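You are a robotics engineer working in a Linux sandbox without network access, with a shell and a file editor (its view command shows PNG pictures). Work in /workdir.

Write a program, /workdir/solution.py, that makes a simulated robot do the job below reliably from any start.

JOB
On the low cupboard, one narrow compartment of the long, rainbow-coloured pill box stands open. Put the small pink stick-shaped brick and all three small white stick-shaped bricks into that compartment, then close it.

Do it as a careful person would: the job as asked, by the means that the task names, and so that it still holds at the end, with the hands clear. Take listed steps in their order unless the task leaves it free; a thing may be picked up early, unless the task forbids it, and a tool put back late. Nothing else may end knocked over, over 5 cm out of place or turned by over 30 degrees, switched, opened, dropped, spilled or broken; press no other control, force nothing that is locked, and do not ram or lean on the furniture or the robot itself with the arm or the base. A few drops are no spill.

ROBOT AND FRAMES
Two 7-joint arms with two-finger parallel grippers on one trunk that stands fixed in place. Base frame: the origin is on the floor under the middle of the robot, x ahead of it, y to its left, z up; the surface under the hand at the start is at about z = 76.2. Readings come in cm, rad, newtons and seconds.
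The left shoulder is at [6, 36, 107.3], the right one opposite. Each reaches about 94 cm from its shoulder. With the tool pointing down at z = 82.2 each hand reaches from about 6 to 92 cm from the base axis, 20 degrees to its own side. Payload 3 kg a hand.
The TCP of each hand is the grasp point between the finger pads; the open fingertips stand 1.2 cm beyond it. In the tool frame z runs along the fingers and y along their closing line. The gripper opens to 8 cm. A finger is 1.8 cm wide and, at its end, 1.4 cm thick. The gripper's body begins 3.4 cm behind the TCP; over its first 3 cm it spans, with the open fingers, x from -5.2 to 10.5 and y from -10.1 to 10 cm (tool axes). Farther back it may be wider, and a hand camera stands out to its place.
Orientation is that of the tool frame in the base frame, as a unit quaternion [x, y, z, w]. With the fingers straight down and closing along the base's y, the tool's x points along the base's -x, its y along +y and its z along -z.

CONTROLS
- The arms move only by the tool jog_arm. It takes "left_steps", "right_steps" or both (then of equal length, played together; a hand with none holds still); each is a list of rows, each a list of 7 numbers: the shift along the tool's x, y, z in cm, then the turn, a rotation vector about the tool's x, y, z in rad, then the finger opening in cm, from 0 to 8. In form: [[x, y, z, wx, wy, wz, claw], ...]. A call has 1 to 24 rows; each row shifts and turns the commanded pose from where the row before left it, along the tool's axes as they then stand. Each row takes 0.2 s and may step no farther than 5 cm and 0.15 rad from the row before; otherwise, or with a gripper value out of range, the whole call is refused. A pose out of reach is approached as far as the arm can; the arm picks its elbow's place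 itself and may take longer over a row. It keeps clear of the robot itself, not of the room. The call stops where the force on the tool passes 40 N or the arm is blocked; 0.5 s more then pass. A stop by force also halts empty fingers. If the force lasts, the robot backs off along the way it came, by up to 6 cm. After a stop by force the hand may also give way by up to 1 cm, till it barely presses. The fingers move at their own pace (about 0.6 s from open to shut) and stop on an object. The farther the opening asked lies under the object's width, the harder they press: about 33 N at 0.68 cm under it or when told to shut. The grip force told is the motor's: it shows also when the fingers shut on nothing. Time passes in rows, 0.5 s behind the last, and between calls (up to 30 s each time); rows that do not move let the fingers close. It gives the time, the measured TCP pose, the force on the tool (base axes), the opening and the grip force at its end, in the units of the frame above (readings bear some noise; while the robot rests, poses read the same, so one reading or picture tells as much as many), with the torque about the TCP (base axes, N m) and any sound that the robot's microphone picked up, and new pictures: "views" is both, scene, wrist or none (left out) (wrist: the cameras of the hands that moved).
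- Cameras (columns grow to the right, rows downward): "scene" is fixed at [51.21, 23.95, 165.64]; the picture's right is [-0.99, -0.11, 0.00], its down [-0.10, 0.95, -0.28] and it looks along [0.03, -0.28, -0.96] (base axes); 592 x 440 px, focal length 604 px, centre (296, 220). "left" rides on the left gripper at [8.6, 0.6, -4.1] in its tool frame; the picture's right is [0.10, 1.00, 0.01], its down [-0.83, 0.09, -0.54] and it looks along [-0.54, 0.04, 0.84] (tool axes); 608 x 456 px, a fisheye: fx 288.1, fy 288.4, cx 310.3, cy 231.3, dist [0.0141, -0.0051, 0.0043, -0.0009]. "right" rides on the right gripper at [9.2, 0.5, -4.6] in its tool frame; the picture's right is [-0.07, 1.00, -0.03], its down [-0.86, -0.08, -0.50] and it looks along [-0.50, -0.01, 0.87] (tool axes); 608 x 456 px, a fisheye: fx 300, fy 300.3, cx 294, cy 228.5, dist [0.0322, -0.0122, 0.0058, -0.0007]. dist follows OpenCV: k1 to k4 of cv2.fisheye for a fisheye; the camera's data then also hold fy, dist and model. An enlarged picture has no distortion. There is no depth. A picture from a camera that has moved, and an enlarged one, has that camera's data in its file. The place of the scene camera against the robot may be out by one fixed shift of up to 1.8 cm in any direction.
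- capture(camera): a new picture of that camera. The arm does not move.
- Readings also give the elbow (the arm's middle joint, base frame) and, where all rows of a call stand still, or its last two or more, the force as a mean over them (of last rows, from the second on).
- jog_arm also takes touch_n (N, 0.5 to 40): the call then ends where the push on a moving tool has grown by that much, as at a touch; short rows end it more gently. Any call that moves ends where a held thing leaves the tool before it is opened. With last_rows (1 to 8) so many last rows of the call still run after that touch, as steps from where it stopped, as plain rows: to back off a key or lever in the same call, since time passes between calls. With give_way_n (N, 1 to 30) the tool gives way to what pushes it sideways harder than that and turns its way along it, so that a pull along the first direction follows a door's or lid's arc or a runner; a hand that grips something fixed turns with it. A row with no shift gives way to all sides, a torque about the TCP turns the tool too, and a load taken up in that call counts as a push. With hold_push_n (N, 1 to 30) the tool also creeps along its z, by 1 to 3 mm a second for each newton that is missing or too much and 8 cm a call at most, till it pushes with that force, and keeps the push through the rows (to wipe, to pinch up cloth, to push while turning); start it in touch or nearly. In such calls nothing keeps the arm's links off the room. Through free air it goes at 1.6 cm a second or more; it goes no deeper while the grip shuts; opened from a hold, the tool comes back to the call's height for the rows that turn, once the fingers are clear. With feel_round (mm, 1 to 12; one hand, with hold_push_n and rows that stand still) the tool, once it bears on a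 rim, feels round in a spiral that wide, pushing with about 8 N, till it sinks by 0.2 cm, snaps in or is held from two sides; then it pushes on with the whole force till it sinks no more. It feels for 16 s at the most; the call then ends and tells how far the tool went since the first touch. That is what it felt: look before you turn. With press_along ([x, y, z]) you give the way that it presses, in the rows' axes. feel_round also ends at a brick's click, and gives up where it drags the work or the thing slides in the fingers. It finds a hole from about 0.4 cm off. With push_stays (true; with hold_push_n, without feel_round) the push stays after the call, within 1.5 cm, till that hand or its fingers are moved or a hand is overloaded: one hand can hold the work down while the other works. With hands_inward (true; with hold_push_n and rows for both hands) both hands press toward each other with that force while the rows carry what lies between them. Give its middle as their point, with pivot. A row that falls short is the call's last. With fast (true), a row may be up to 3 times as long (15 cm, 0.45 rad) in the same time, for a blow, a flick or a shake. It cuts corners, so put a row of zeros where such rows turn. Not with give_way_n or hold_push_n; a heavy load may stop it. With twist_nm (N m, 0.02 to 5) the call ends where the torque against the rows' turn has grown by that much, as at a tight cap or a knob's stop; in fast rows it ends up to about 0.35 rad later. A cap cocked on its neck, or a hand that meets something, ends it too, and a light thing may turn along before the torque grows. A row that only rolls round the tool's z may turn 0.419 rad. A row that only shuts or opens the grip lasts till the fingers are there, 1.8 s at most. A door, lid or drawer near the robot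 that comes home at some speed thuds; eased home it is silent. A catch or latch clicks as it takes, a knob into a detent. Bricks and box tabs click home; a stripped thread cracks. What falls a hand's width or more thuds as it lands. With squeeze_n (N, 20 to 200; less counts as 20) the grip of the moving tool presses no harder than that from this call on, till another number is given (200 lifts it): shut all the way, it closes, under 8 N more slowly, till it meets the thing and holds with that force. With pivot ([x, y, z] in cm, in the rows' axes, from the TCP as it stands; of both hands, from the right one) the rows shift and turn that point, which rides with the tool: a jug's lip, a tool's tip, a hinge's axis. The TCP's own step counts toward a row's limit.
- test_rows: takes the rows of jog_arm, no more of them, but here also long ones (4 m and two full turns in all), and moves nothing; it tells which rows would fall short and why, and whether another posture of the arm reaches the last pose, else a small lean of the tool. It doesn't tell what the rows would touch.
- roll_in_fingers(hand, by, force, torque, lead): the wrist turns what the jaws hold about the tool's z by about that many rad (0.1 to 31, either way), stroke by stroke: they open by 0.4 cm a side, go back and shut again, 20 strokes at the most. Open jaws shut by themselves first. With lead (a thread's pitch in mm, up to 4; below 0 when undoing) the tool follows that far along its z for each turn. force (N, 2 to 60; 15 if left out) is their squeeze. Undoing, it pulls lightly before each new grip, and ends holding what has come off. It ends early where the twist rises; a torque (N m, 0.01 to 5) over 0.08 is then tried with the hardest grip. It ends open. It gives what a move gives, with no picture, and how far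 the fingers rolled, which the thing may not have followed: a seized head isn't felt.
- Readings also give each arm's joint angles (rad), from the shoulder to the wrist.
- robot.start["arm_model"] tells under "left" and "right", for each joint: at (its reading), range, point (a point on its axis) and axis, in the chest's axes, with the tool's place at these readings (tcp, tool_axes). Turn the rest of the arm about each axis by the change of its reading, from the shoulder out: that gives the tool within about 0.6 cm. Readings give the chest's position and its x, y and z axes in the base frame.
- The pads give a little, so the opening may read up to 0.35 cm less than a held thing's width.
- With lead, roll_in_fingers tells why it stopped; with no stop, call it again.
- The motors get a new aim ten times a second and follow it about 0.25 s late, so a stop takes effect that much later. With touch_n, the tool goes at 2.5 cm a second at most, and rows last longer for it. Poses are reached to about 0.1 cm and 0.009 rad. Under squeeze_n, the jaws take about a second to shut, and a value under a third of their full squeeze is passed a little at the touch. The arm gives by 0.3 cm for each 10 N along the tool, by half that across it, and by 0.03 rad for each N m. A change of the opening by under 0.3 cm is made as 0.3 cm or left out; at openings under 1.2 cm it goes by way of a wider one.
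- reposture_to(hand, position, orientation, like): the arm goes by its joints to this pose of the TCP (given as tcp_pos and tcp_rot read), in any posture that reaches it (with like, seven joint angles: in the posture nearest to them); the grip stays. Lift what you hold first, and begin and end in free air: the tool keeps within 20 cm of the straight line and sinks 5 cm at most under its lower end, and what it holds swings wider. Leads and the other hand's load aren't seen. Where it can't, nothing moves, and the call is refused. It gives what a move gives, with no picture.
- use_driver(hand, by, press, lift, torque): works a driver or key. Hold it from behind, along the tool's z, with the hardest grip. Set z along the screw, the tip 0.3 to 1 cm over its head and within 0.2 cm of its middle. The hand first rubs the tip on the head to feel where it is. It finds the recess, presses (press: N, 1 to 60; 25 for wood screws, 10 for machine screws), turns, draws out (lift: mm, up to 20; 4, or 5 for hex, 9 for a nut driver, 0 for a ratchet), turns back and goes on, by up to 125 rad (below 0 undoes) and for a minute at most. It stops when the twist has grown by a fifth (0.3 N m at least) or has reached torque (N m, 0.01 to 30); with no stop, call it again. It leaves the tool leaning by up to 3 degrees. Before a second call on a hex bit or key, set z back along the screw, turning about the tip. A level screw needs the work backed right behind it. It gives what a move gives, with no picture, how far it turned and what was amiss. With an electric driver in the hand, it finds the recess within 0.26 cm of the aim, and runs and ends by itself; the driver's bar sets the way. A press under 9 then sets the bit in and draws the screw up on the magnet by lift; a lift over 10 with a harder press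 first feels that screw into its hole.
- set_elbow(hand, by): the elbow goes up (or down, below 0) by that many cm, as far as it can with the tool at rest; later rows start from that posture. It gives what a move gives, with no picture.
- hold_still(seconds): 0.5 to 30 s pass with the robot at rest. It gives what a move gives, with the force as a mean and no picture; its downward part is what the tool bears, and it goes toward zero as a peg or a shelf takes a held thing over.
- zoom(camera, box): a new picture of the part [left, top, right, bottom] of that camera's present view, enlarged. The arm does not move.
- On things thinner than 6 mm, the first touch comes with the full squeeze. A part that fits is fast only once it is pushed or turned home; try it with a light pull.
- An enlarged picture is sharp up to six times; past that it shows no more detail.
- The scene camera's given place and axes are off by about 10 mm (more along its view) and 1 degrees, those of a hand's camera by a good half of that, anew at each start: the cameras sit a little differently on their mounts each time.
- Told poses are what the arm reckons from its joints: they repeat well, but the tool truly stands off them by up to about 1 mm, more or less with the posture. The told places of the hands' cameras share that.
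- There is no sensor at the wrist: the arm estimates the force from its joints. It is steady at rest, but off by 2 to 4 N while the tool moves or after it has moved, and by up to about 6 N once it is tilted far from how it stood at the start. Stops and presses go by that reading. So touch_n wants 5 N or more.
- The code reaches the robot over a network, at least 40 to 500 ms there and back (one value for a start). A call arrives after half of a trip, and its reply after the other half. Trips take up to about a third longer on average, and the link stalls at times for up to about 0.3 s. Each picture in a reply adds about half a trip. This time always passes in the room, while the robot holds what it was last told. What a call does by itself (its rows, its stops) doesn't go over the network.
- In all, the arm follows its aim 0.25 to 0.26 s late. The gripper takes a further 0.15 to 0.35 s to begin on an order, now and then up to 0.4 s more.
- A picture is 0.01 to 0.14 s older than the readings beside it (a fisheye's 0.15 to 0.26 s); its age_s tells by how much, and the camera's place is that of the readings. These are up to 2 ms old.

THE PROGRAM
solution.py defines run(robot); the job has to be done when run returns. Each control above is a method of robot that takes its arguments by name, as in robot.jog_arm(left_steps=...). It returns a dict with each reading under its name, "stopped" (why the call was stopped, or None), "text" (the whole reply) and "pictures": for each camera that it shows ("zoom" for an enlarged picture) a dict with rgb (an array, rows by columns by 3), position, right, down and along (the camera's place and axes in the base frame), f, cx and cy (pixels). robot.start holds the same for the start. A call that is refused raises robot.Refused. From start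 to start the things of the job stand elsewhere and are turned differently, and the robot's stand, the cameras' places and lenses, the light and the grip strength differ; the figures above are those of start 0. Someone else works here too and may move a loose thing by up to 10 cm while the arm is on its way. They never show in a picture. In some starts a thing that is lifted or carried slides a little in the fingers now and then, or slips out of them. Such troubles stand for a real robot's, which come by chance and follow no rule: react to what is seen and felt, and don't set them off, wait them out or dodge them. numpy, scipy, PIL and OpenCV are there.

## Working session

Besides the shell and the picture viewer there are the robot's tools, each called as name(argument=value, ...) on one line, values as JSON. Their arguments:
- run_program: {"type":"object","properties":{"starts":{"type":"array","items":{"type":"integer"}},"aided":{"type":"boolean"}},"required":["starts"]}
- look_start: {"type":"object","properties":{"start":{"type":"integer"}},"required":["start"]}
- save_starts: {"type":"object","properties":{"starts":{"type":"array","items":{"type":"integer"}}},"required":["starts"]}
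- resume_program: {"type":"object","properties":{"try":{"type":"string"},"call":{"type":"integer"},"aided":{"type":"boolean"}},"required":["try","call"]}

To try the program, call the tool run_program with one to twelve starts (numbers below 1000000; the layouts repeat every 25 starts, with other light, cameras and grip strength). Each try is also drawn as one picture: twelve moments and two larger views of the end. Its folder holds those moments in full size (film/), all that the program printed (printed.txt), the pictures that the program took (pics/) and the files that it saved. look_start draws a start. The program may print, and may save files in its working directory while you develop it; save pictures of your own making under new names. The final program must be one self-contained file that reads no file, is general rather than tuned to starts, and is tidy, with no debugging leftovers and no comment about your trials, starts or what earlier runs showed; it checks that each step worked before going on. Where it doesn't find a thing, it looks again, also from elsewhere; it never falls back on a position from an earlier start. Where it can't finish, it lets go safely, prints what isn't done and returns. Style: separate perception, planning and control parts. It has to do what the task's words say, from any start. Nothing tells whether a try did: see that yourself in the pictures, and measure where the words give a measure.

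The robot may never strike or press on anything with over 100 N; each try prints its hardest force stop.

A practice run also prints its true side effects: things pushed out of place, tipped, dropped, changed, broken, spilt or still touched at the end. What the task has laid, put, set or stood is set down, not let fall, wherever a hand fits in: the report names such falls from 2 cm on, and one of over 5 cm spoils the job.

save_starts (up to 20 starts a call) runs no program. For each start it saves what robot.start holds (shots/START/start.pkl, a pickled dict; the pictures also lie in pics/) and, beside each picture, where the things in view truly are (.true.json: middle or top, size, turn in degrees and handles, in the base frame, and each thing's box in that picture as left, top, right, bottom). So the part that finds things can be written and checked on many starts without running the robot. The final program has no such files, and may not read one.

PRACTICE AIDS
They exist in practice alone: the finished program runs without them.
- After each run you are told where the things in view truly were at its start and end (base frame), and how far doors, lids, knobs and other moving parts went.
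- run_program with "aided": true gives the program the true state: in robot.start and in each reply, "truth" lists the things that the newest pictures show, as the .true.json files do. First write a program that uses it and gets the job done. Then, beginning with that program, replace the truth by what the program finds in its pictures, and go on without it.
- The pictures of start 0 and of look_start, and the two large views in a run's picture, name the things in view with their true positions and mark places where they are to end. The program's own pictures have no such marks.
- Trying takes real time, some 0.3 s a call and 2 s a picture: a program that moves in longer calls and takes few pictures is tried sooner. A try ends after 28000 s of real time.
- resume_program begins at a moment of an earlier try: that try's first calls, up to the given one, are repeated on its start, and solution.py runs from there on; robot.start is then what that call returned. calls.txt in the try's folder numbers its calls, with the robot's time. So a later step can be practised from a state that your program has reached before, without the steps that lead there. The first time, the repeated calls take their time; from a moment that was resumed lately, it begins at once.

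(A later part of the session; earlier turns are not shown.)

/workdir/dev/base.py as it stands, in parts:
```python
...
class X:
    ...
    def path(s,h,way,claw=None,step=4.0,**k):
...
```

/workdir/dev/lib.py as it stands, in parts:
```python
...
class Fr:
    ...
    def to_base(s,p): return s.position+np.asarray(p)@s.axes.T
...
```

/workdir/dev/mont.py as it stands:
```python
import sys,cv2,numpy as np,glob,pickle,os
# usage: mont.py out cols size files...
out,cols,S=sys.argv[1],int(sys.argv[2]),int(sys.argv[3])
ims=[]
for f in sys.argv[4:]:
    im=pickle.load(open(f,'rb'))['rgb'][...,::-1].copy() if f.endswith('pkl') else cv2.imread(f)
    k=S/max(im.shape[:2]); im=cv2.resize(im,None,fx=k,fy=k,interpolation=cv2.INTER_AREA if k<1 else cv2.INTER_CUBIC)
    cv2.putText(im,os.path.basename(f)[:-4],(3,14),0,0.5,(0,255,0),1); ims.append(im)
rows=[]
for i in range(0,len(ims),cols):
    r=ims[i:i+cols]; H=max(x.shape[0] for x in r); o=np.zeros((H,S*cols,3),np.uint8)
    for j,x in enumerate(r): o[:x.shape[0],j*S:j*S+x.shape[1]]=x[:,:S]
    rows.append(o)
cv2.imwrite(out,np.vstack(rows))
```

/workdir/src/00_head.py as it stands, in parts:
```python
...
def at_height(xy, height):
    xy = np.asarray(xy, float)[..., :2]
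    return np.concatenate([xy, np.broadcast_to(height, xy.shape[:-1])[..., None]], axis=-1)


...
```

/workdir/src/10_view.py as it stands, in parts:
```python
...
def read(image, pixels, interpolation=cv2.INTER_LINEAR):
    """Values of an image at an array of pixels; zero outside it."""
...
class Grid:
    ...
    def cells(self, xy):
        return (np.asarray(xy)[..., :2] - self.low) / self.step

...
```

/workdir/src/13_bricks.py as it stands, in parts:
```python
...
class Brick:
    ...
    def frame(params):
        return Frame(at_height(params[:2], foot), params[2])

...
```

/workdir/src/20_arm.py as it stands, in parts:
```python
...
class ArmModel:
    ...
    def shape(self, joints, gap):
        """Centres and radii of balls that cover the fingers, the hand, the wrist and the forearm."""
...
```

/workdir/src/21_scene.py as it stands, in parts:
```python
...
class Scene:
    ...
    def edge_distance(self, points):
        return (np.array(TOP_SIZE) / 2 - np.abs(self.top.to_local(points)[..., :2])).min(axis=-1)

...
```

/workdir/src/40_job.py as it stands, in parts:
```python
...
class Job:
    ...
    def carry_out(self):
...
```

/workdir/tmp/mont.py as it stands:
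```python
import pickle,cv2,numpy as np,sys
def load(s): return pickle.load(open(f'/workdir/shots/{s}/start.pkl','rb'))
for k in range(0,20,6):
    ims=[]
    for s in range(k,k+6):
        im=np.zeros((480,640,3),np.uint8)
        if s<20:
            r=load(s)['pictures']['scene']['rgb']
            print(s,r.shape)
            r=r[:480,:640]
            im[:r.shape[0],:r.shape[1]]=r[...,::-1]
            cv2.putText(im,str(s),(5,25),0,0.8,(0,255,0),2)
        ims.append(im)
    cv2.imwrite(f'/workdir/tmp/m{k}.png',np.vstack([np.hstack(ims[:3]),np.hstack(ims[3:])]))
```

```bash
cd /workdir && grep -v ' jog ' runs/006_start0/log.txt | cut -c1-260; grep -v ' jog ' runs/006_start7/log.txt | cut -c1-260; ls runs/006_start0/pics | head -20; head -12 runs/006_start0/calls.txt | cut -c1-150
```

```text
[0] > carry_out []
[2]  calibrate left 1.00 [0.16 0.37 1.15] (0.2s)
[4]  calibrate right 1.00 [ 0.11 -0.02  0.51] (0.1s)
[7]   spot_box [F([57.6 10.  76.2] 292.0 s1.000), 0.87]err[0.   0.2  0.06] 2.0 (0.1s)
[7]   spot_box [F([57.6  9.6 76.2] 288.0 s1.000), 0.84]err[ 0.   -0.2   0.06] -2.0 (0.1s)
[7]   spot_box [F([55.2  9.6 76.2] 292.0 s1.000), 0.86]err[-2.4  -0.2   0.06] 2.0 (0.1s)
[8]   spot_box [F([57.6 10.  76.2] 292.0 s1.000), 0.86]err[0.   0.2  0.06] 2.0 (0.1s)
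[8]   fit_box [F([57.78  9.62 75.97] 290.0 s1.000), 0.98]err[ 0.18 -0.18 -0.17] 0.0 (0.2s)
[8]   find_top F([57.83 11.88 75.97] 5.0 s1.000) (0.3s)
[8]   find_jar [[ 52.03 -16.72  75.97], 1.11][array([0.53, 0.18])] (0.1s)
[8]  overview compartment 3 (0.9s)
[10]  route [P([ 46.49  36.38 111.97] 180 0), P([ 53.92  33.62 111.97] 185 0), P([ 53.92  33.62 111.97] 185 0)] (0.0s)
[13]  calibrate left 1.00 [0.2  0.33 1.09] (0.1s)
[13]  route [P([ 47.28 -17.55 111.97] 180 -0), P([ 57.76 -10.21 111.97] 185 0), P([ 57.76 -10.21 111.97] 185 0)] (0.0s)
[16]  calibrate right 1.00 [ 0.11 -0.01  0.47] (0.1s)
[19]   spot_box [F([57.6  10.   75.97] 292.0 s1.000), 0.88]err[ 0.    0.2  -0.17] 2.0 (0.1s)
[19]   spot_box [F([57.6  10.   75.97] 288.0 s1.000), 0.84]err[ 0.    0.2  -0.17] -2.0 (0.1s)
[19]   spot_box [F([55.2   9.6  75.97] 292.0 s1.000), 0.86]err[-2.4  -0.2  -0.17] 2.0 (0.1s)
[20]   spot_box [F([57.6  10.   75.97] 292.0 s1.000), 0.85]err[ 0.    0.2  -0.17] 2.0 (0.1s)
[20]   fit_box [F([57.62  9.91 75.72] 290.0 s1.000), 0.96]err[ 0.02  0.11 -0.42] 0.0 (0.1s)
[20]   find_top F([58.17 12.21 75.72] 5.0 s1.000) (0.4s)
[20]   find_jar [[ 49.97 -17.59  75.72], 1.41][array([-1.53, -0.69])] (0.1s)
[20]  overview compartment 3 (0.9s)
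[24]   fit_brick white([47.69 13.1  75.72] 94 q1.00 err[-0.01  0.  ] -2) spot 0.77 (0.0s)
[25]   fit_brick white([47.7  13.11 75.72] 95 q1.00 err[-0.    0.01] -1) spot 1.00 (0.0s)
[25]   fit_brick white([42.58 20.38 75.72] 63 q1.00 err[-0.12  0.08] -0) spot 1.00 (0.0s)
[26]   fit_brick white([47.74 13.65 75.72] 93 q1.00 err[0.04 0.55] -3) spot 1.00 (0.0s)
[26]   fit_brick white([42.67 20.96 75.72] 62 q1.00 err[-0.03  0.66] -1) spot 1.00 (0.0s)
[26]   fit_brick white([36.43 10.96 75.72] 96 q0.30 err[-6.27 -9.34] 33) spot 0.46 (0.0s)
[27]   fit_brick white([38.48 50.77 75.72] 39 q0.29 err[-4.22 30.47] -24) spot 0.67 (0.0s)
[27]   fit_brick white([38.75 34.57 75.72] 167 q0.22 err[-3.95 14.27] -76) spot 0.63 (0.0s)
[27]   fit_brick white([51.95 57.72 75.72] 6 q0.50 err[ 9.25 37.42] -57) spot 0.59 (0.0s)
[27]   fit_brick white([58.73 34.19 75.72] 15 q0.30 err[16.03 13.89] -48) spot 0.45 (0.0s)
[28]   fit_brick white([38.2  37.51 75.72] 120 q0.42 err[-4.5  17.21] 57) spot 0.68 (0.0s)
[28]   fit_brick white([38.92 52.8  75.72] 30 q0.42 err[-3.78 32.5 ] -33) spot 0.67 (0.0s)
[28]   fit_brick white([51.57 57.87 75.72] 6 q0.50 err[ 8.87 37.57] -57) spot 0.59 (0.0s)
[29]   fit_brick white([ 70.77 -13.27  75.72] 175 q0.45 err[ 4.37 -1.77] -87) spot 0.66 (0.0s)
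[29]   fit_brick white([ 79.34 -11.52  75.72] 95 q0.47 err[12.94 -0.02] 13) spot 0.62 (0.0s)
[29]   fit_brick white([ 78.37 -12.6   75.72] 6 q0.47 err[11.97 -1.1 ] -76) spot 0.50 (0.0s)
[29]   fit_brick white([ 69.68 -11.99  75.72] 95 q0.37 err[ 3.28 -0.49] 13) spot 0.50 (0.0s)
[29]   fit_brick pink([ 66.62 -11.49  75.72] 82 q1.00 err[0.22 0.01] -0) spot 1.00 (0.0s)
[30]   fit_brick white([ 71.13 -15.06  75.72] 184 q0.28 err[ 4.73 -3.56] -78) spot 0.66 (0.0s)
[30]   fit_brick white([ 79.27 -13.19  75.72] 95 q0.50 err[12.87 -1.69] 13) spot 0.61 (0.0s)
[30]   fit_brick white([ 78.32 -14.34  75.72] 6 q0.50 err[11.92 -2.84] -76) spot 0.51 (0.0s)
[30]   fit_brick pink([ 66.53 -11.48  75.72] 82 q1.00 err[0.13 0.02] -0) spot 1.00 (0.0s)
[31]   fit_brick white([75.91  3.27 75.72] 163 q0.99 err[0.41 0.17] -0) spot 1.00 (0.0s)
[31]   fit_brick white([69.54 -0.23 75.72] 22 q0.47 err[-5.96 -3.33] 39) spot 0.68 (0.0s)
[31]   fit_brick white([77.14  0.48 75.72] 185 q0.50 err[ 1.64 -2.62] 22) spot 0.63 (0.0s)
[31]   fit_brick white([78.3  -0.36 75.72] 96 q0.47 err[ 2.8  -3.46] -67) spot 0.50 (0.0s)
[31]   fit_brick pink([64.87 10.93 75.72] 76 q0.69 err[-10.63   7.83] -87) spot 0.67 (0.0s)
[31]   fit_brick pink([ 66.62 -11.5   75.72] 81 q1.00 err[0.22 0.  ] -1) spot 0.64 (0.0s)
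[31]   fit_brick pink([72.18 12.54 75.72] 166 q0.50 err[-3.32  9.44] 3) spot 0.62 (0.0s)
[31]   fit_brick pink([72.03  7.01 75.72] 77 q0.24 err[-3.47  3.91] -86) spot 0.62 (0.0s)
[31]   fit_brick pink([67.91 13.28 75.72] 9 q0.33 err[-7.59 10.18] 26) spot 0.52 (0.0s)
[31]   fit_brick pink([67.26  7.13 75.72] 167 q0.50 err[-8.24  4.03] 4) spot 0.48 (0.0s)
[32]   fit_brick white([75.72  3.09 75.72] 162 q0.90 err[ 0.22 -0.01] -1) spot 1.00 (0.0s)
[32]   fit_brick white([77.65 -0.86 75.72] 135 q0.48 err[ 2.15 -3.96] -28) spot 0.64 (0.0s)
[32]   fit_brick white([68.6  -1.94 75.72] 95 q0.50 err[-6.9  -5.04] -68) spot 0.62 (0.0s)
[32]   fit_brick white([69.55 -0.78 75.72] 6 q0.50 err[-5.95 -3.88] 23) spot 0.46 (0.0s)
[32]   fit_brick pink([ 66.53 -11.52  75.72] 82 q1.00 err[ 0.13 -0.02] -0) spot 0.76 (0.0s)
[32]   fit_brick pink([72.82 10.92 75.72] 77 q0.49 err[-2.68  7.82] -86) spot 0.60 (0.0s)
[32]   fit_brick pink([71.91  6.9  75.72] 77 q0.50 err[-3.59  3.8 ] -86) spot 0.60 (0.0s)
[32]   fit_brick pink([72.03 12.16 75.72] 167 q0.47 err[-3.47  9.06] 4) spot 0.46 (0.0s)
[33]   fit_brick white([59.05 34.25 75.72] 34 q0.38 err[16.35 13.95] -29) spot 0.69 (0.0s)
[33]   fit_brick pink([72.05 12.44 75.72] 165 q0.43 err[-3.45  9.34] 2) spot 0.51 (0.0s)
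[33]   fit_brick pink([67.7  12.89 75.72] 6 q0.36 err[-7.8   9.79] 23) spot 0.49 (0.0s)
[34]   fit_brick white([59.07 36.22 75.72] 16 q0.39 err[16.37 15.92] -47) spot 0.62 (0.0s)
[34]   fit_brick pink([72.21 12.54 75.72] 167 q0.50 err[-3.29  9.44] 4) spot 0.61 (0.0s)
[34]   fit_brick pink([67.89 13.22 75.72] 8 q0.28 err[-7.61 10.12] 25) spot 0.55 (0.0s)
[34]   fit_brick pink([65.61 12.27 75.72] 30 q0.17 err[-9.89  9.17] 47) spot 0.51 (0.0s)
[35]   fit_brick white([59.14 34.27 75.72] 36 q0.30 err[16.44 13.97] -27) spot 0.69 (0.0s)
[35]   fit_brick white([59.75 50.36 75.72] 133 q0.24 err[17.05 30.06] 70) spot 0.68 (0.0s)
[36]   fit_brick white([59.25 36.32 75.72] 26 q0.45 err[16.55 16.02] -37) spot 0.67 (0.0s)
[36]   fit_brick white([59.74 52.01 75.72] 137 q0.29 err[17.04 31.71] 74) spot 0.67 (0.0s)
[36]  scan [white([47.69 13.1  75.72] 94 q1.00 err[-0.01  0.  ] -2), white([42.58 20.38 75.72] 63 q1.00 err[-0.12  0.08] -0), pink([ 66.62 -11.49  75.72] 82 q1.00 err[0.22 0.01] -0), white([75.91  3.27 75.72] 163 q0.99 err[0.41 0.17] -0), pink([64.87 10.93 75.
[36] real 92.418616771698
[0] > carry_out []
[2]  calibrate left 1.00 [-0.05 -0.65  0.82] (0.2s)
[4]  calibrate right 0.98 [-0.13 -0.27 -0.02] (0.1s)
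[7]   spot_box [F([68.4  1.6 76.2] 124.0 s1.000), 0.80]err[-0.3   0.6   0.56] 0.0 (0.1s)
[7]   spot_box [F([68.   0.8 76.2] 124.0 s1.000), 0.77]err[-0.7  -0.2   0.56] 0.0 (0.1s)
[7]   spot_box [F([68.4 -1.6 76.2] 124.0 s1.000), 0.78]err[-0.3  -2.6   0.56] 0.0 (0.1s)
[8]   spot_box [F([68.4  1.6 76.2] 124.0 s1.000), 0.82]err[-0.3   0.6   0.56] 0.0 (0.1s)
[8]   fit_box [F([68.93  0.97 75.6 ] 124.3 s1.000), 0.96]err[ 0.23 -0.03 -0.04] 0.3 (0.1s)
[8]   find_top F([66.35  7.29 75.6 ] 46.0 s1.000) (0.3s)
[8]   find_jar [[ 90.55 -20.11  75.6 ], 2.02][] (0.1s)
[8]  overview compartment 3 (0.9s)
[10]  route [P([ 50.21  29.51 117.8 ] 180 -0), P([ 49.13  21.14 117.8 ] 226 0), P([ 49.13  21.14 111.6 ] 226 0)] (0.0s)
[13]  calibrate left 1.00 [-0.07 -0.66  0.8 ] (0.2s)
[13]  route [P([ 51.09 -18.58 111.6 ] 180 0), P([ 72.45 -18.06 111.6 ] 226 0), P([ 72.45 -18.06 111.6 ] 226 0)] (0.0s)
[16]  calibrate right 1.00 [-0.16 -0.21 -0.06] (0.1s)
[19]   spot_box [F([68.8  1.2 75.6] 124.0 s1.000), 0.79]err[ 0.1   0.2  -0.04] 0.0 (0.1s)
[19]   spot_box [F([68.8  0.8 75.6] 124.0 s1.000), 0.78]err[ 0.1  -0.2  -0.04] 0.0 (0.1s)
[19]   spot_box [F([68.  -1.2 75.6] 124.0 s1.000), 0.77]err[-0.7  -2.2  -0.04] 0.0 (0.1s)
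[20]   spot_box [F([68.8  1.2 75.6] 124.0 s1.000), 0.82]err[ 0.1   0.2  -0.04] 0.0 (0.1s)
[20]   fit_box [F([68.92  1.05 75.38] 124.3 s1.000), 0.79]err[ 0.22  0.05 -0.26] 0.3 (0.2s)
[20]   find_top F([66.33  7.37 75.38] 46.0 s1.000) (0.4s)
[20]   find_jar [[ 90.13 -20.03  75.38], 1.51][array([ 0.03, -0.73])] (0.1s)
[20]  overview compartment 3 (1.0s)
[21]   fit_brick white([ 96.84 -23.8   75.38] 1 q0.28 err[ 25.44 -11.3 ] -17) spot 0.57 (0.0s)
[23]   fit_brick white([ 71.47 -12.51  75.38] 18 q1.00 err[ 0.07 -0.01] 0) spot 1.00 (0.0s)
[23]   fit_brick white([58.27  1.08 75.38] 135 q0.40 err[ 0.27 -0.32] 0) spot 0.57 (0.0s)
[24]   fit_brick white([ 71.74 -12.68  75.38] 18 q0.78 err[ 0.34 -0.18] 0) spot 1.00 (0.0s)
[24]   fit_brick white([58.21  1.25 75.38] 136 q1.00 err[ 0.21 -0.15] 1) spot 0.84 (0.0s)
[25]   fit_brick white([58.56  5.61 75.38] 136 q1.00 err[ 0.16 -0.09] 1) spot 1.00 (0.0s)
[25]   fit_brick white([58.23  1.25 75.38] 136 q1.00 err[ 0.23 -0.15] 1) spot 0.99 (0.0s)
[25]   fit_brick white([49.89 21.78 75.38] 75 q0.29 err[-8.51 16.08] -60) spot 0.69 (0.0s)
[26]   fit_brick white([57.87  1.49 75.38] 136 q1.00 err[-0.13  0.09] 1) spot 1.00 (0.0s)
[26]   fit_brick white([58.19  5.84 75.38] 136 q1.00 err[-0.21  0.14] 1) spot 0.99 (0.0s)
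[26]   fit_brick white([48.68 23.03 75.38] 63 q0.53 err[-9.72 17.33] -72) spot 0.67 (0.0s)
[27]   fit_brick white([49.91 22.18 75.38] 90 q0.37 err[-8.49 16.48] -45) spot 0.69 (0.0s)
[28]   fit_brick white([48.73 23.07 75.38] 63 q0.60 err[-9.67 17.37] -72) spot 0.67 (0.0s)
[29]   fit_brick white([92.59 -3.96 75.38] 34 q0.49 err[21.19  8.54] 16) spot 0.66 (0.0s)
[29]   fit_brick white([98.24  1.69 75.38] 46 q0.50 err[28.04 -7.11] 64) spot 0.54 (0.0s)
[29]   fit_brick white([ 96.76 -23.98  75.38] 12 q0.22 err[ 25.36 -11.48] -6) spot 0.51 (0.0s)
[29]   fit_brick white([ 99.44 -10.46  75.38] 24 q0.31 err[28.04  2.04] 6) spot 0.48 (0.0s)
[30]   fit_brick white([94.33 -5.2  75.38] 41 q0.35 err[22.93  7.3 ] 23) spot 0.67 (0.0s)
[30]   fit_brick white([99.4   1.5  75.38] 135 q0.50 err[29.2 -7.3] -27) spot 0.62 (0.0s)
[30]   fit_brick white([99.41 -0.01 75.38] 47 q0.50 err[29.21 -8.81] 65) spot 0.49 (0.0s)
[30]   fit_brick white([100.97 -22.61  75.38] 45 q0.42 err[ 29.57 -10.11] 27) spot 0.46 (0.0s)
[31]   fit_brick white([83.41  4.98 75.38] 61 q0.53 err[13.21 -3.82] 79) spot 0.68 (0.0s)
[31]   fit_brick white([90.32 10.84 75.38] 137 q0.47 err[20.12  2.04] -25) spot 0.58 (0.0s)
[31]   fit_brick white([88.9  10.75 75.38] 46 q0.47 err[18.7   1.95] 64) spot 0.45 (0.0s)
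[31]   fit_brick pink([70.17  8.89 75.38] 161 q1.00 err[-0.03  0.09] -1) spot 1.00 (0.0s)
[31]   fit_brick pink([75.76 10.6  75.38] 162 q0.50 err[5.56 1.8 ] 0) spot 0.70 (0.0s)
[31]   fit_brick pink([80.82 16.13 75.38] 74 q0.50 err[10.62  7.33] -88) spot 0.62 (0.0s)
[31]   fit_brick pink([75.96 18.73 75.38] -17 q0.48 err[5.76 9.93] 1) spot 0.60 (0.0s)
[31]   fit_brick pink([74.69 18.03 75.38] 72 q0.50 err[4.49 9.23] -90) spot 0.55 (0.0s)
[31]   fit_brick pink([79.29 11.98 75.38] 46 q0.33 err[9.09 3.18] 64) spot 0.55 (0.0s)
[31]   fit_brick pink([73.46 13.7  75.38] 112 q0.19 err[3.26 4.9 ] -50) spot 0.54 (0.0s)
[31]   fit_brick pink([80.16 17.43 75.38] 163 q0.50 err[9.96 8.63] 1) spot 0.53 (0.0s)
[32]   fit_brick white([91.02  9.52 75.38] 148 q0.33 err[20.82  0.72] -14) spot 0.60 (0.0s)
[32]   fit_brick white([84.02  3.13 75.38] 136 q0.32 err[13.82 -5.67] -26) spot 0.47 (0.0s)
[32]   fit_brick pink([70.45  8.8  75.38] 160 q1.00 err[ 0.25 -0.  ] -2) spot 1.00 (0.0s)
[32]   fit_brick pink([75.97 10.56 75.38] 163 q0.75 err[5.77 1.76] 1) spot 0.68 (0.0s)
[32]   fit_brick pink([76.3  18.85 75.38] -17 q0.45 err[ 6.1  10.05] 1) spot 0.64 (0.0s)
[32]   fit_brick pink([80.3  17.42 75.38] 162 q0.50 err[10.1   8.62] -0) spot 0.60 (0.0s)
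[32]   fit_brick pink([79.42 11.83 75.38] 46 q0.27 err[9.22 3.03] 64) spot 0.54 (0.0s)
[32]   fit_brick pink([73.82 13.71 75.38] 99 q0.18 err[3.62 4.91] -63) spot 0.52 (0.0s)
[32]   fit_brick pink([80.99 16.08 75.38] 73 q0.50 err[10.79  7.28] -89) spot 0.47 (0.0s)
[33]   fit_brick white([49.94 22.01 75.38] 87 q0.27 err[-8.46 16.31] -48) spot 0.69 (0.0s)
[33]   fit_brick pink([70.42  8.82 75.38] 164 q0.82 err[0.22 0.02] 2) spot 0.63 (0.0s)
[33]   fit_brick pink([75.85 18.97 75.38] -16 q0.19 err[ 5.65 10.17] 2) spot 0.62 (0.0s)
[33]   fit_brick pink([73.6  13.83 75.38] 73 q0.30 err[3.4  5.03] -89) spot 0.51 (0.0s)
[34]   fit_brick white([48.85 23.28 75.38] 75 q0.30 err[-9.55 17.58] -60) spot 0.69 (0.0s)
[34]   fit_brick pink([70.18  8.89 75.38] 160 q1.00 err[-0.02  0.09] -2) spot 0.76 (0.0s)
[34]   fit_brick pink([74.69 18.04 75.38] 72 q0.50 err[4.49 9.24] 90) spot 0.60 (0.0s)
[34]   fit_brick pink([73.69 13.   75.38] 119 q0.34 err[3.49 4.2 ] -43) spot 0.53 (0.0s)
[34]   fit_brick pink([75.94 18.74 75.38] -18 q0.50 err[5.74 9.94] 0) spot 0.45 (0.0s)
[35]   fit_brick white([49.94 21.82 75.38] 81 q0.35 err[-8.46 16.12] -54) spot 0.69 (0.0s)
[35]   fit_brick white([42.42 35.28 75.38] 146 q0.35 err[-15.98  29.58] 11) spot 0.69 (0.0s)
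[35]   fit_brick white([40.39 45.54 75.38] 45 q0.29 err[-18.01  39.84] -90) spot 0.47 (0.0s)
[36]   fit_brick white([48.83 23.17 75.38] 69 q0.41 err[-9.57 17.47] -66) spot 0.68 (0.0s)
[36]   fit_brick white([41.3  36.09 75.38] 161 q0.40 err[-17.1   30.39] 26) spot 0.67 (0.0s)
[36]   fit_brick white([40.76 45.54 75.38] 42 q0.42 err[-17.64  39.84] 87) spot 0.50 (0.0s)
[36]  scan [white([ 71.47 -12.51  75.38] 18 q1.00 err[ 0.07 -0.01] 0), white([58.21  1.25 75.38] 136 q1.00 err[ 0.21 -0.15] 1), white([58.56  5.61 75.38] 136 q1.00 err[ 0.16 -0.09] 1), pink([70.17  8.89 75.38] 161 q1.00 err[-0.03  0.09] -1), pink([75.97 10.56 
[36] real 106.65636014938354
000_left.json
000_left.png
000_right.json
000_right.png
000_scene.json
000_scene.png
001_zoom.json
001_zoom.png
002_zoom.json
002_zoom.png
003_zoom.json
003_zoom.png
004_zoom.json
004_zoom.png
005_left.json
005_left.png
006_right.json
006_right.png
007_scene.json
007_scene.png
1 0.1 s zoom
2 0.2 s zoom
3 0.4 s zoom
4 0.5 s zoom
5 0.7 s capture
6 0.7 s capture
7 0.8 s capture
8 1.1 s zoom
9 3.0 s jog_arm
10 4.1 s jog_arm
11 5.7 s jog_arm
12 5.8 s zoom
```

```bash
cd /workdir && cat >> dev/lib.py <<'EOF'
class Done(BaseException): pass
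class Replay:
    class Refused(Exception): pass
    def __init__(s,d,stop=10**9):
        s.d=d; s.rec=pickle.load(open(d+'/rec.pkl','rb')); s.start=s.rec[0][2]; s.n=0; s.stop=stop
    def reply(s,n):
        r=dict(s.rec[n][2])
        r['pictures']={k:dict(p,rgb=cv2.imread(f'{s.d}/pics/{n:03d}_{k}.png')[...,::-1].copy()) for k,p in r['pictures'].items()}
        return r
    def state(s,n):
        while 'left_tcp_pos' not in s.rec[n][2]: n-=1
        return s.rec[n][2]
    def __getattr__(s,name):
        def call(**k):
            s.n+=1
            if s.n>=len(s.rec) or s.n>s.stop or s.rec[s.n][0]!=name: raise Done(f'at {s.n} {name}')
            return s.reply(s.n)
        return call
def replay(d,stop=10**9):
    r=Replay(d,stop); j=Job(r)
    try: j.carry_out()
    except Done as e: print('replay ended',e)
    return j,r
EOF
cat > dev/t3.py <<'EOF'
exec(open('/workdir/dev/lib.py').read())
ims=[]
for d in sys.argv[1:]:
    j,r=replay(d); sc=j.scene
    im=cv2.applyColorMap(np.uint8(np.clip(sc.room*50,0,255)),cv2.COLORMAP_JET); im[sc.room==0]=0
    im[sc.edge_distance(at_height(sc.grid.xy,0))<0]//=2
    for b in sc.bricks[:4]: cv2.polylines(im,[np.int32(sc.grid.cells(b.frame.to_base([[-1.4,0,0],[1.4,0,0]])))],0,(255,255,255),2)
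    ims.append(im[:519,:519])
cv2.imwrite('/workdir/tmp/b.png',np.hstack(ims))
EOF
python dev/t3.py runs/006_start0 runs/006_start7; python dev/mont.py tmp/a.png 4 400 runs/006_start0/pics/0{21,25,29,31}_zoom.png runs/006_start7/pics/0{23,25,29,31}_zoom.png; python - <<'EOF'
import cv2,numpy as np
a=cv2.imread('/workdir/tmp/a.png');b=cv2.imread('/workdir/tmp/b.png');o=np.zeros((b.shape[0],a.shape[1],3),np.uint8);o[:,:b.shape[1]]=b;cv2.imwrite('/workdir/tmp/a.png',np.vstack([a,o]))
EOF
```

```text
[ WARN:0@2.023] global loadsave.cpp:275 findDecoder imread_('runs/006_start0/pics/015_zoom.png'): can't open/read file: check file path/integrity
Traceback (most recent call last):
  File "/workdir/dev/t3.py", line 4, in <module>
    j,r=replay(d); sc=j.scene
        ~~~~~~^^^
  File "<string>", line 38, in replay
  File "/workdir/src/40_job.py", line 36, in carry_out
    self.cameras.calibrate(hand)
    ~~~~~~~~~~~~~~~~~~~~~~^^^^^^
  File "/workdir/src/30_arms.py", line 153, in calibrate
    views = [self.close_up(hand, self.arms.to_base(hand, lattice([0], [2.6 * side, 6.4 * side], [-2.0, 2.8])))
             ~~~~~~~~~~~~~^^^^^^^^^^^^^^^^^^^^^^^^^^^^^^^^^^^^^^^^^^^^^^^^^^^^^^^^^^^^^^^^^^^^^^^^^^^^^^^^^^^^
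  File "/workdir/src/30_arms.py", line 147, in close_up
    reply = self.robot.zoom(camera=name, box=[int(value) for value in (*low, *(low + size))])
  File "<string>", line 34, in call
  File "<string>", line 25, in reply
TypeError: 'NoneType' object is not subscriptable
[ WARN:0@0.079] global loadsave.cpp:275 findDecoder imread_('runs/006_start7/pics/025_zoom.png'): can't open/read file: check file path/integrity
Traceback (most recent call last):
  File "/workdir/dev/mont.py", line 7, in <module>
    k=S/max(im.shape[:2]); im=cv2.resize(im,None,fx=k,fy=k,interpolation=cv2.INTER_AREA if k<1 else cv2.INTER_CUBIC)
            ^^^^^^^^
AttributeError: 'NoneType' object has no attribute 'shape'
```

View /workdir/tmp/a.png

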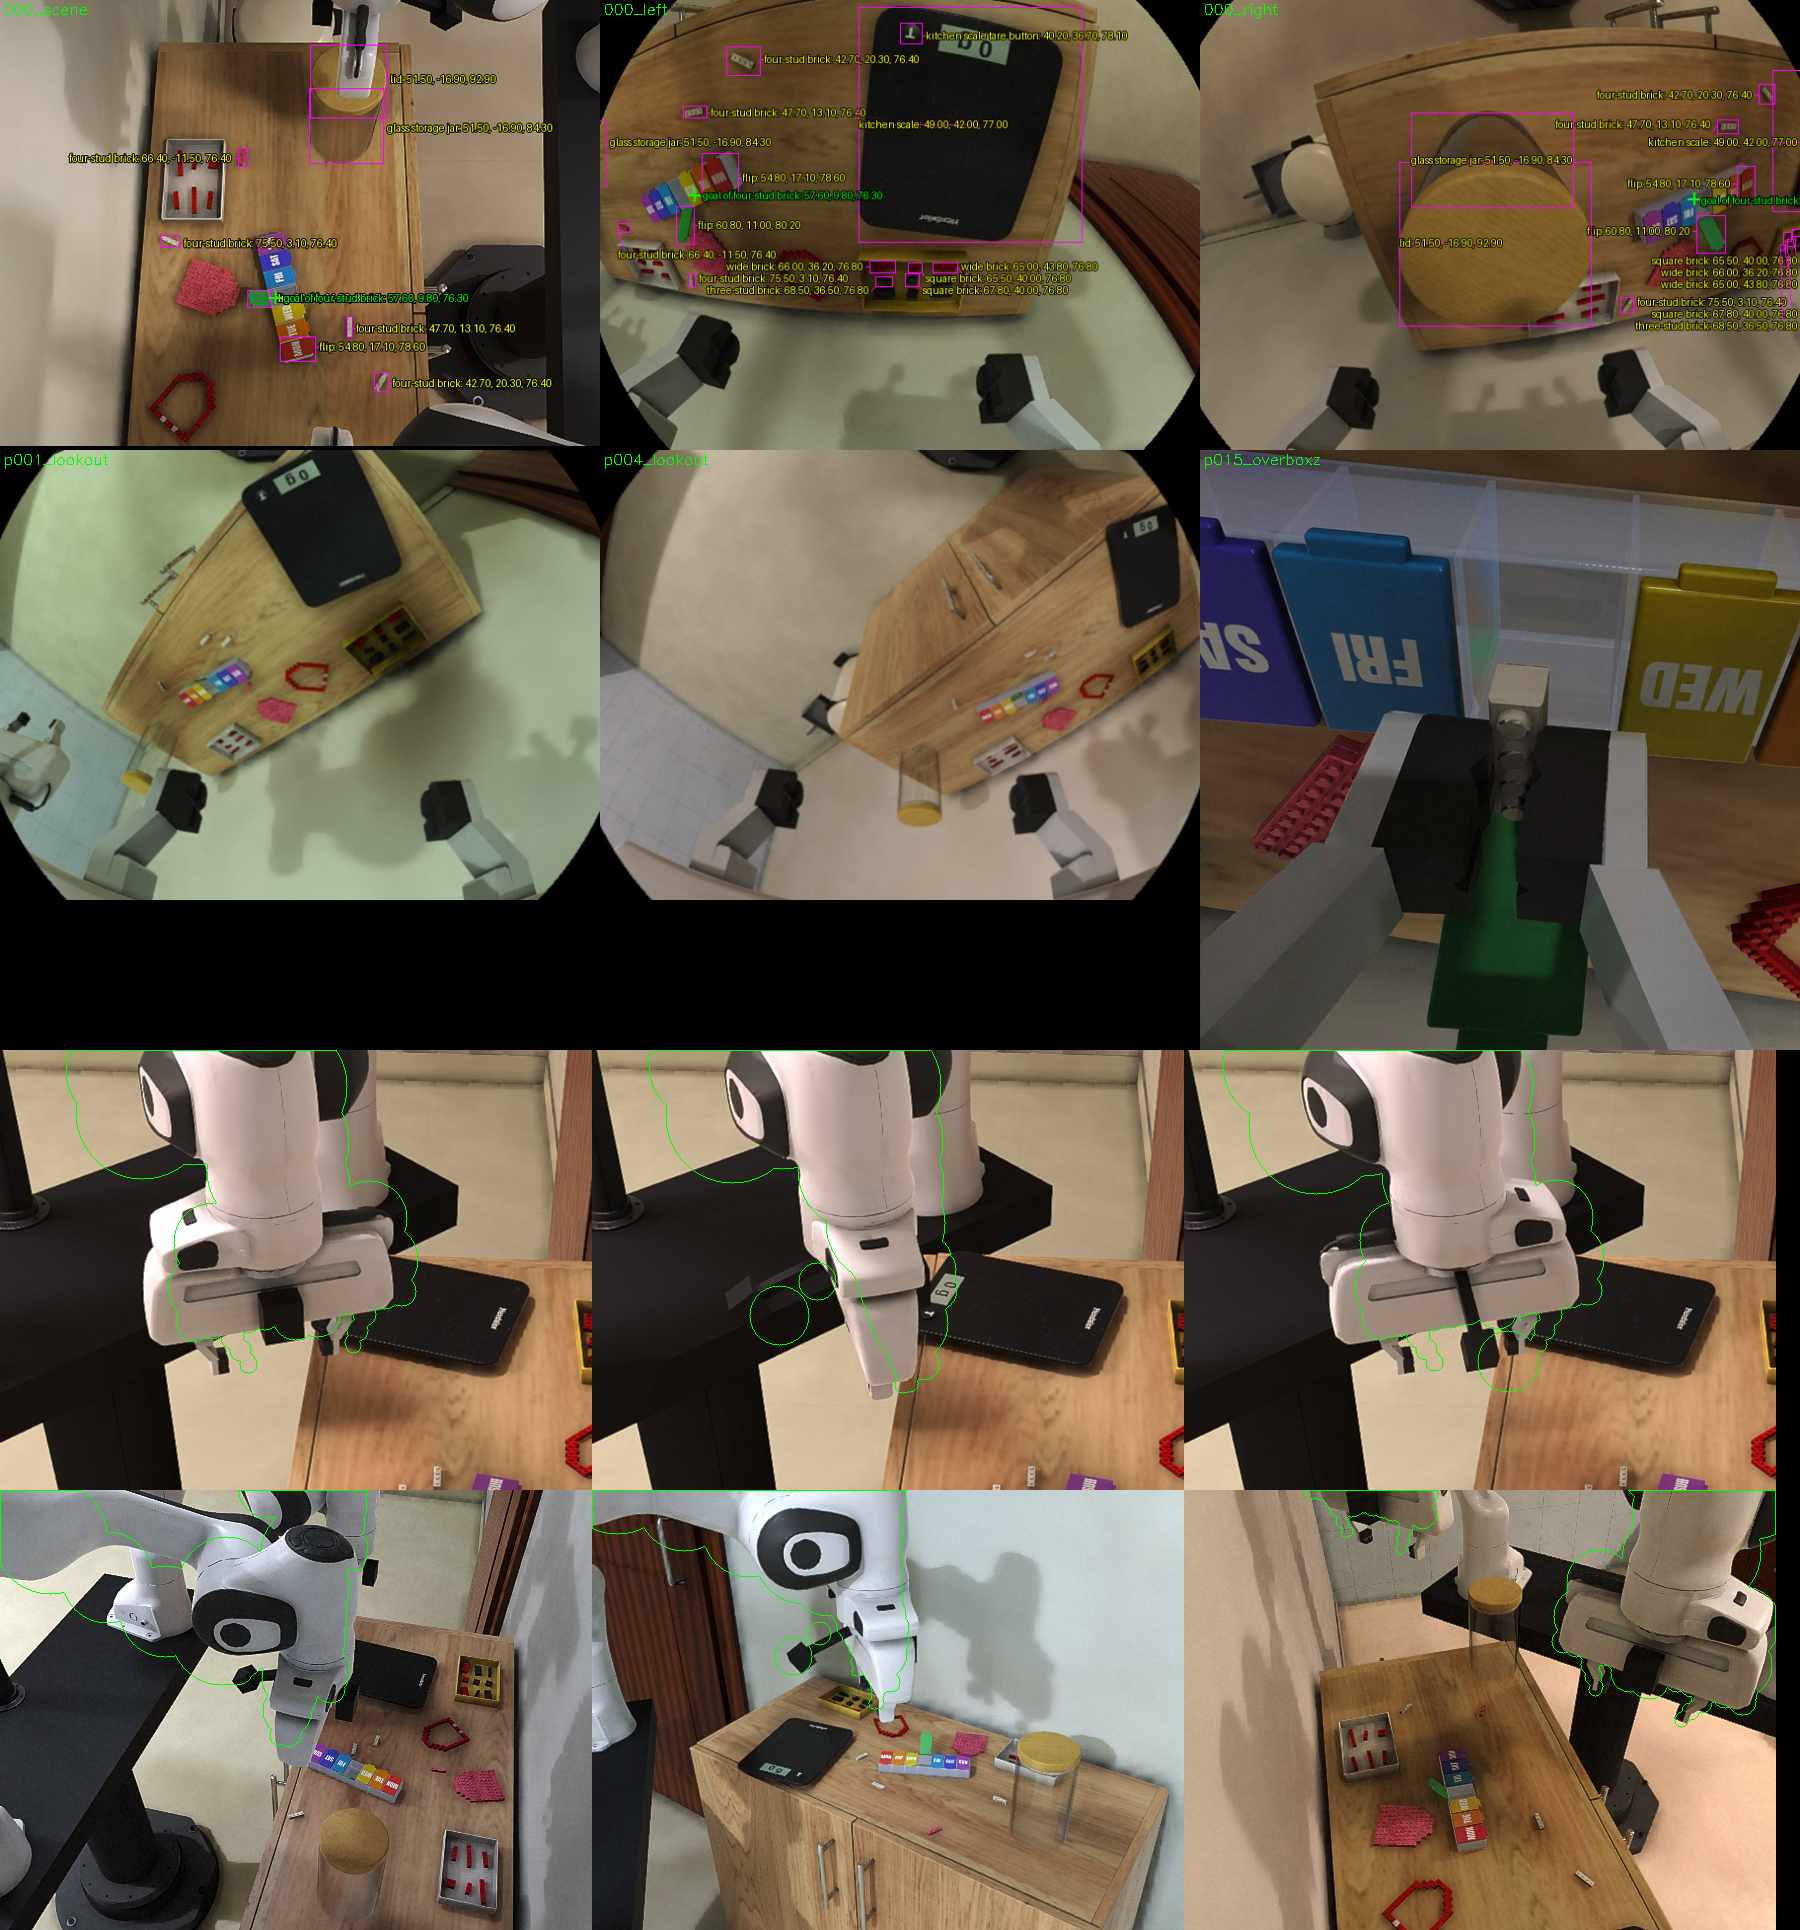

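```bash
cd /workdir && ls runs/006_start0/pics/*.png | xargs -n1 basename | tr '\n' ' '; echo; ls runs/006_start7/pics/*.png | xargs -n1 basename | tr '\n' ' '
```

```text
000_left.png 000_right.png 000_scene.png 001_zoom.png 002_zoom.png 003_zoom.png 004_zoom.png 005_left.png 006_right.png 007_scene.png 008_zoom.png 012_zoom.png 013_zoom.png 016_zoom.png 017_zoom.png 018_left.png 019_right.png 020_scene.png 021_zoom.png 022_zoom.png 023_zoom.png 024_zoom.png 025_zoom.png 027_zoom.png 028_zoom.png 029_zoom.png 031_zoom.png 032_zoom.png 033_zoom.png 035_zoom.png 036_zoom.png 037_zoom.png 039_zoom.png 040_zoom.png 041_zoom.png 
000_left.png 000_right.png 000_scene.png 001_zoom.png 002_zoom.png 003_zoom.png 004_zoom.png 005_left.png 006_right.png 007_scene.png 008_zoom.png 013_zoom.png 014_zoom.png 016_zoom.png 017_zoom.png 018_left.png 019_right.png 020_scene.png 021_zoom.png 022_zoom.png 023_zoom.png 024_zoom.png 026_zoom.png 027_zoom.png 028_zoom.png 030_zoom.png 031_zoom.png 032_zoom.png 034_zoom.png 035_zoom.png 037_zoom.png 038_zoom.png 040_zoom.png 041_zoom.png 043_zoom.png 
```

```bash
cd /workdir && python - <<'EOF'
p='/workdir/dev/lib.py'; s=open(p).read()
s=s.replace("s.n=0; s.stop=stop","""s.n=0; s.stop=stop
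        fs=sorted(glob.glob(d+'/pics/*.png'),key=lambda f:int(os.path.basename(f).split('_')[0]))[3:]
        s.files=dict(zip([n for n,x in enumerate(s.rec) if n and isinstance(x[2],dict) and x[2]['pictures']],fs))""")
s=s.replace("f'{s.d}/pics/{n:03d}_{k}.png'","s.files[n]")
open(p,'w').write(s)
EOF
cat > dev/show.py <<'EOF'
# show.py cols size run:call,call ... -> tmp/a.png
exec(open('/workdir/dev/lib.py').read())
cols,S=int(sys.argv[1]),int(sys.argv[2]); ims=[]
for a in sys.argv[3:]:
    d,ns=a.split(':'); r=Replay('/workdir/runs/'+d)
    for part in ns.split(','):
        lo,hi=(part.split('-')*2)[:2]
        for n in [n for n in r.files if int(lo)<=n<=int(hi)]:
            im=cv2.imread(r.files[n]); k=S/max(im.shape[:2]); im=cv2.resize(im,None,fx=k,fy=k,interpolation=cv2.INTER_AREA)
            o=np.zeros((S,S,3),np.uint8); o[:im.shape[0],:im.shape[1]]=im[:S,:S]; cv2.putText(o,f'{d}:{n}',(3,14),0,0.5,(0,255,0),1); ims.append(o)
ims+=[ims[0]*0]*(-len(ims)%cols)
cv2.imwrite('/workdir/tmp/a.png',np.vstack([np.hstack(ims[i:i+cols]) for i in range(0,len(ims),cols)]))
EOF
sed -n 12,30p runs/006_start0/calls.txt | tr '\n' ';'
python dev/t3.py runs/006_start0 runs/006_start7; python dev/show.py 4 350 006_start0:21,25,29,31 006_start7:23,25,29,31 && python - <<'EOF'
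import cv2,numpy as np
a=cv2.imread('/workdir/tmp/a.png');b=cv2.imread('/workdir/tmp/b.png');o=np.zeros((b.shape[0],a.shape[1],3),np.uint8);o[:,:b.shape[1]]=b;cv2.imwrite('/workdir/tmp/a.png',np.vstack([a,o]))
EOF
```

```text
12 5.8 s zoom;13 5.8 s zoom;14 7.9 s jog_arm;15 8.0 s zoom;16 8.0 s zoom;17 8.2 s capture;18 8.3 s capture;19 8.4 s capture;20 8.7 s zoom;21 9.4 s zoom;22 11.4 s zoom;23 13.4 s zoom;24 15.4 s zoom;25 17.4 s zoom;26 19.5 s zoom;27 21.6 s zoom;28 23.9 s zoom;29 26.0 s zoom;30 28.1 s zoom;
```

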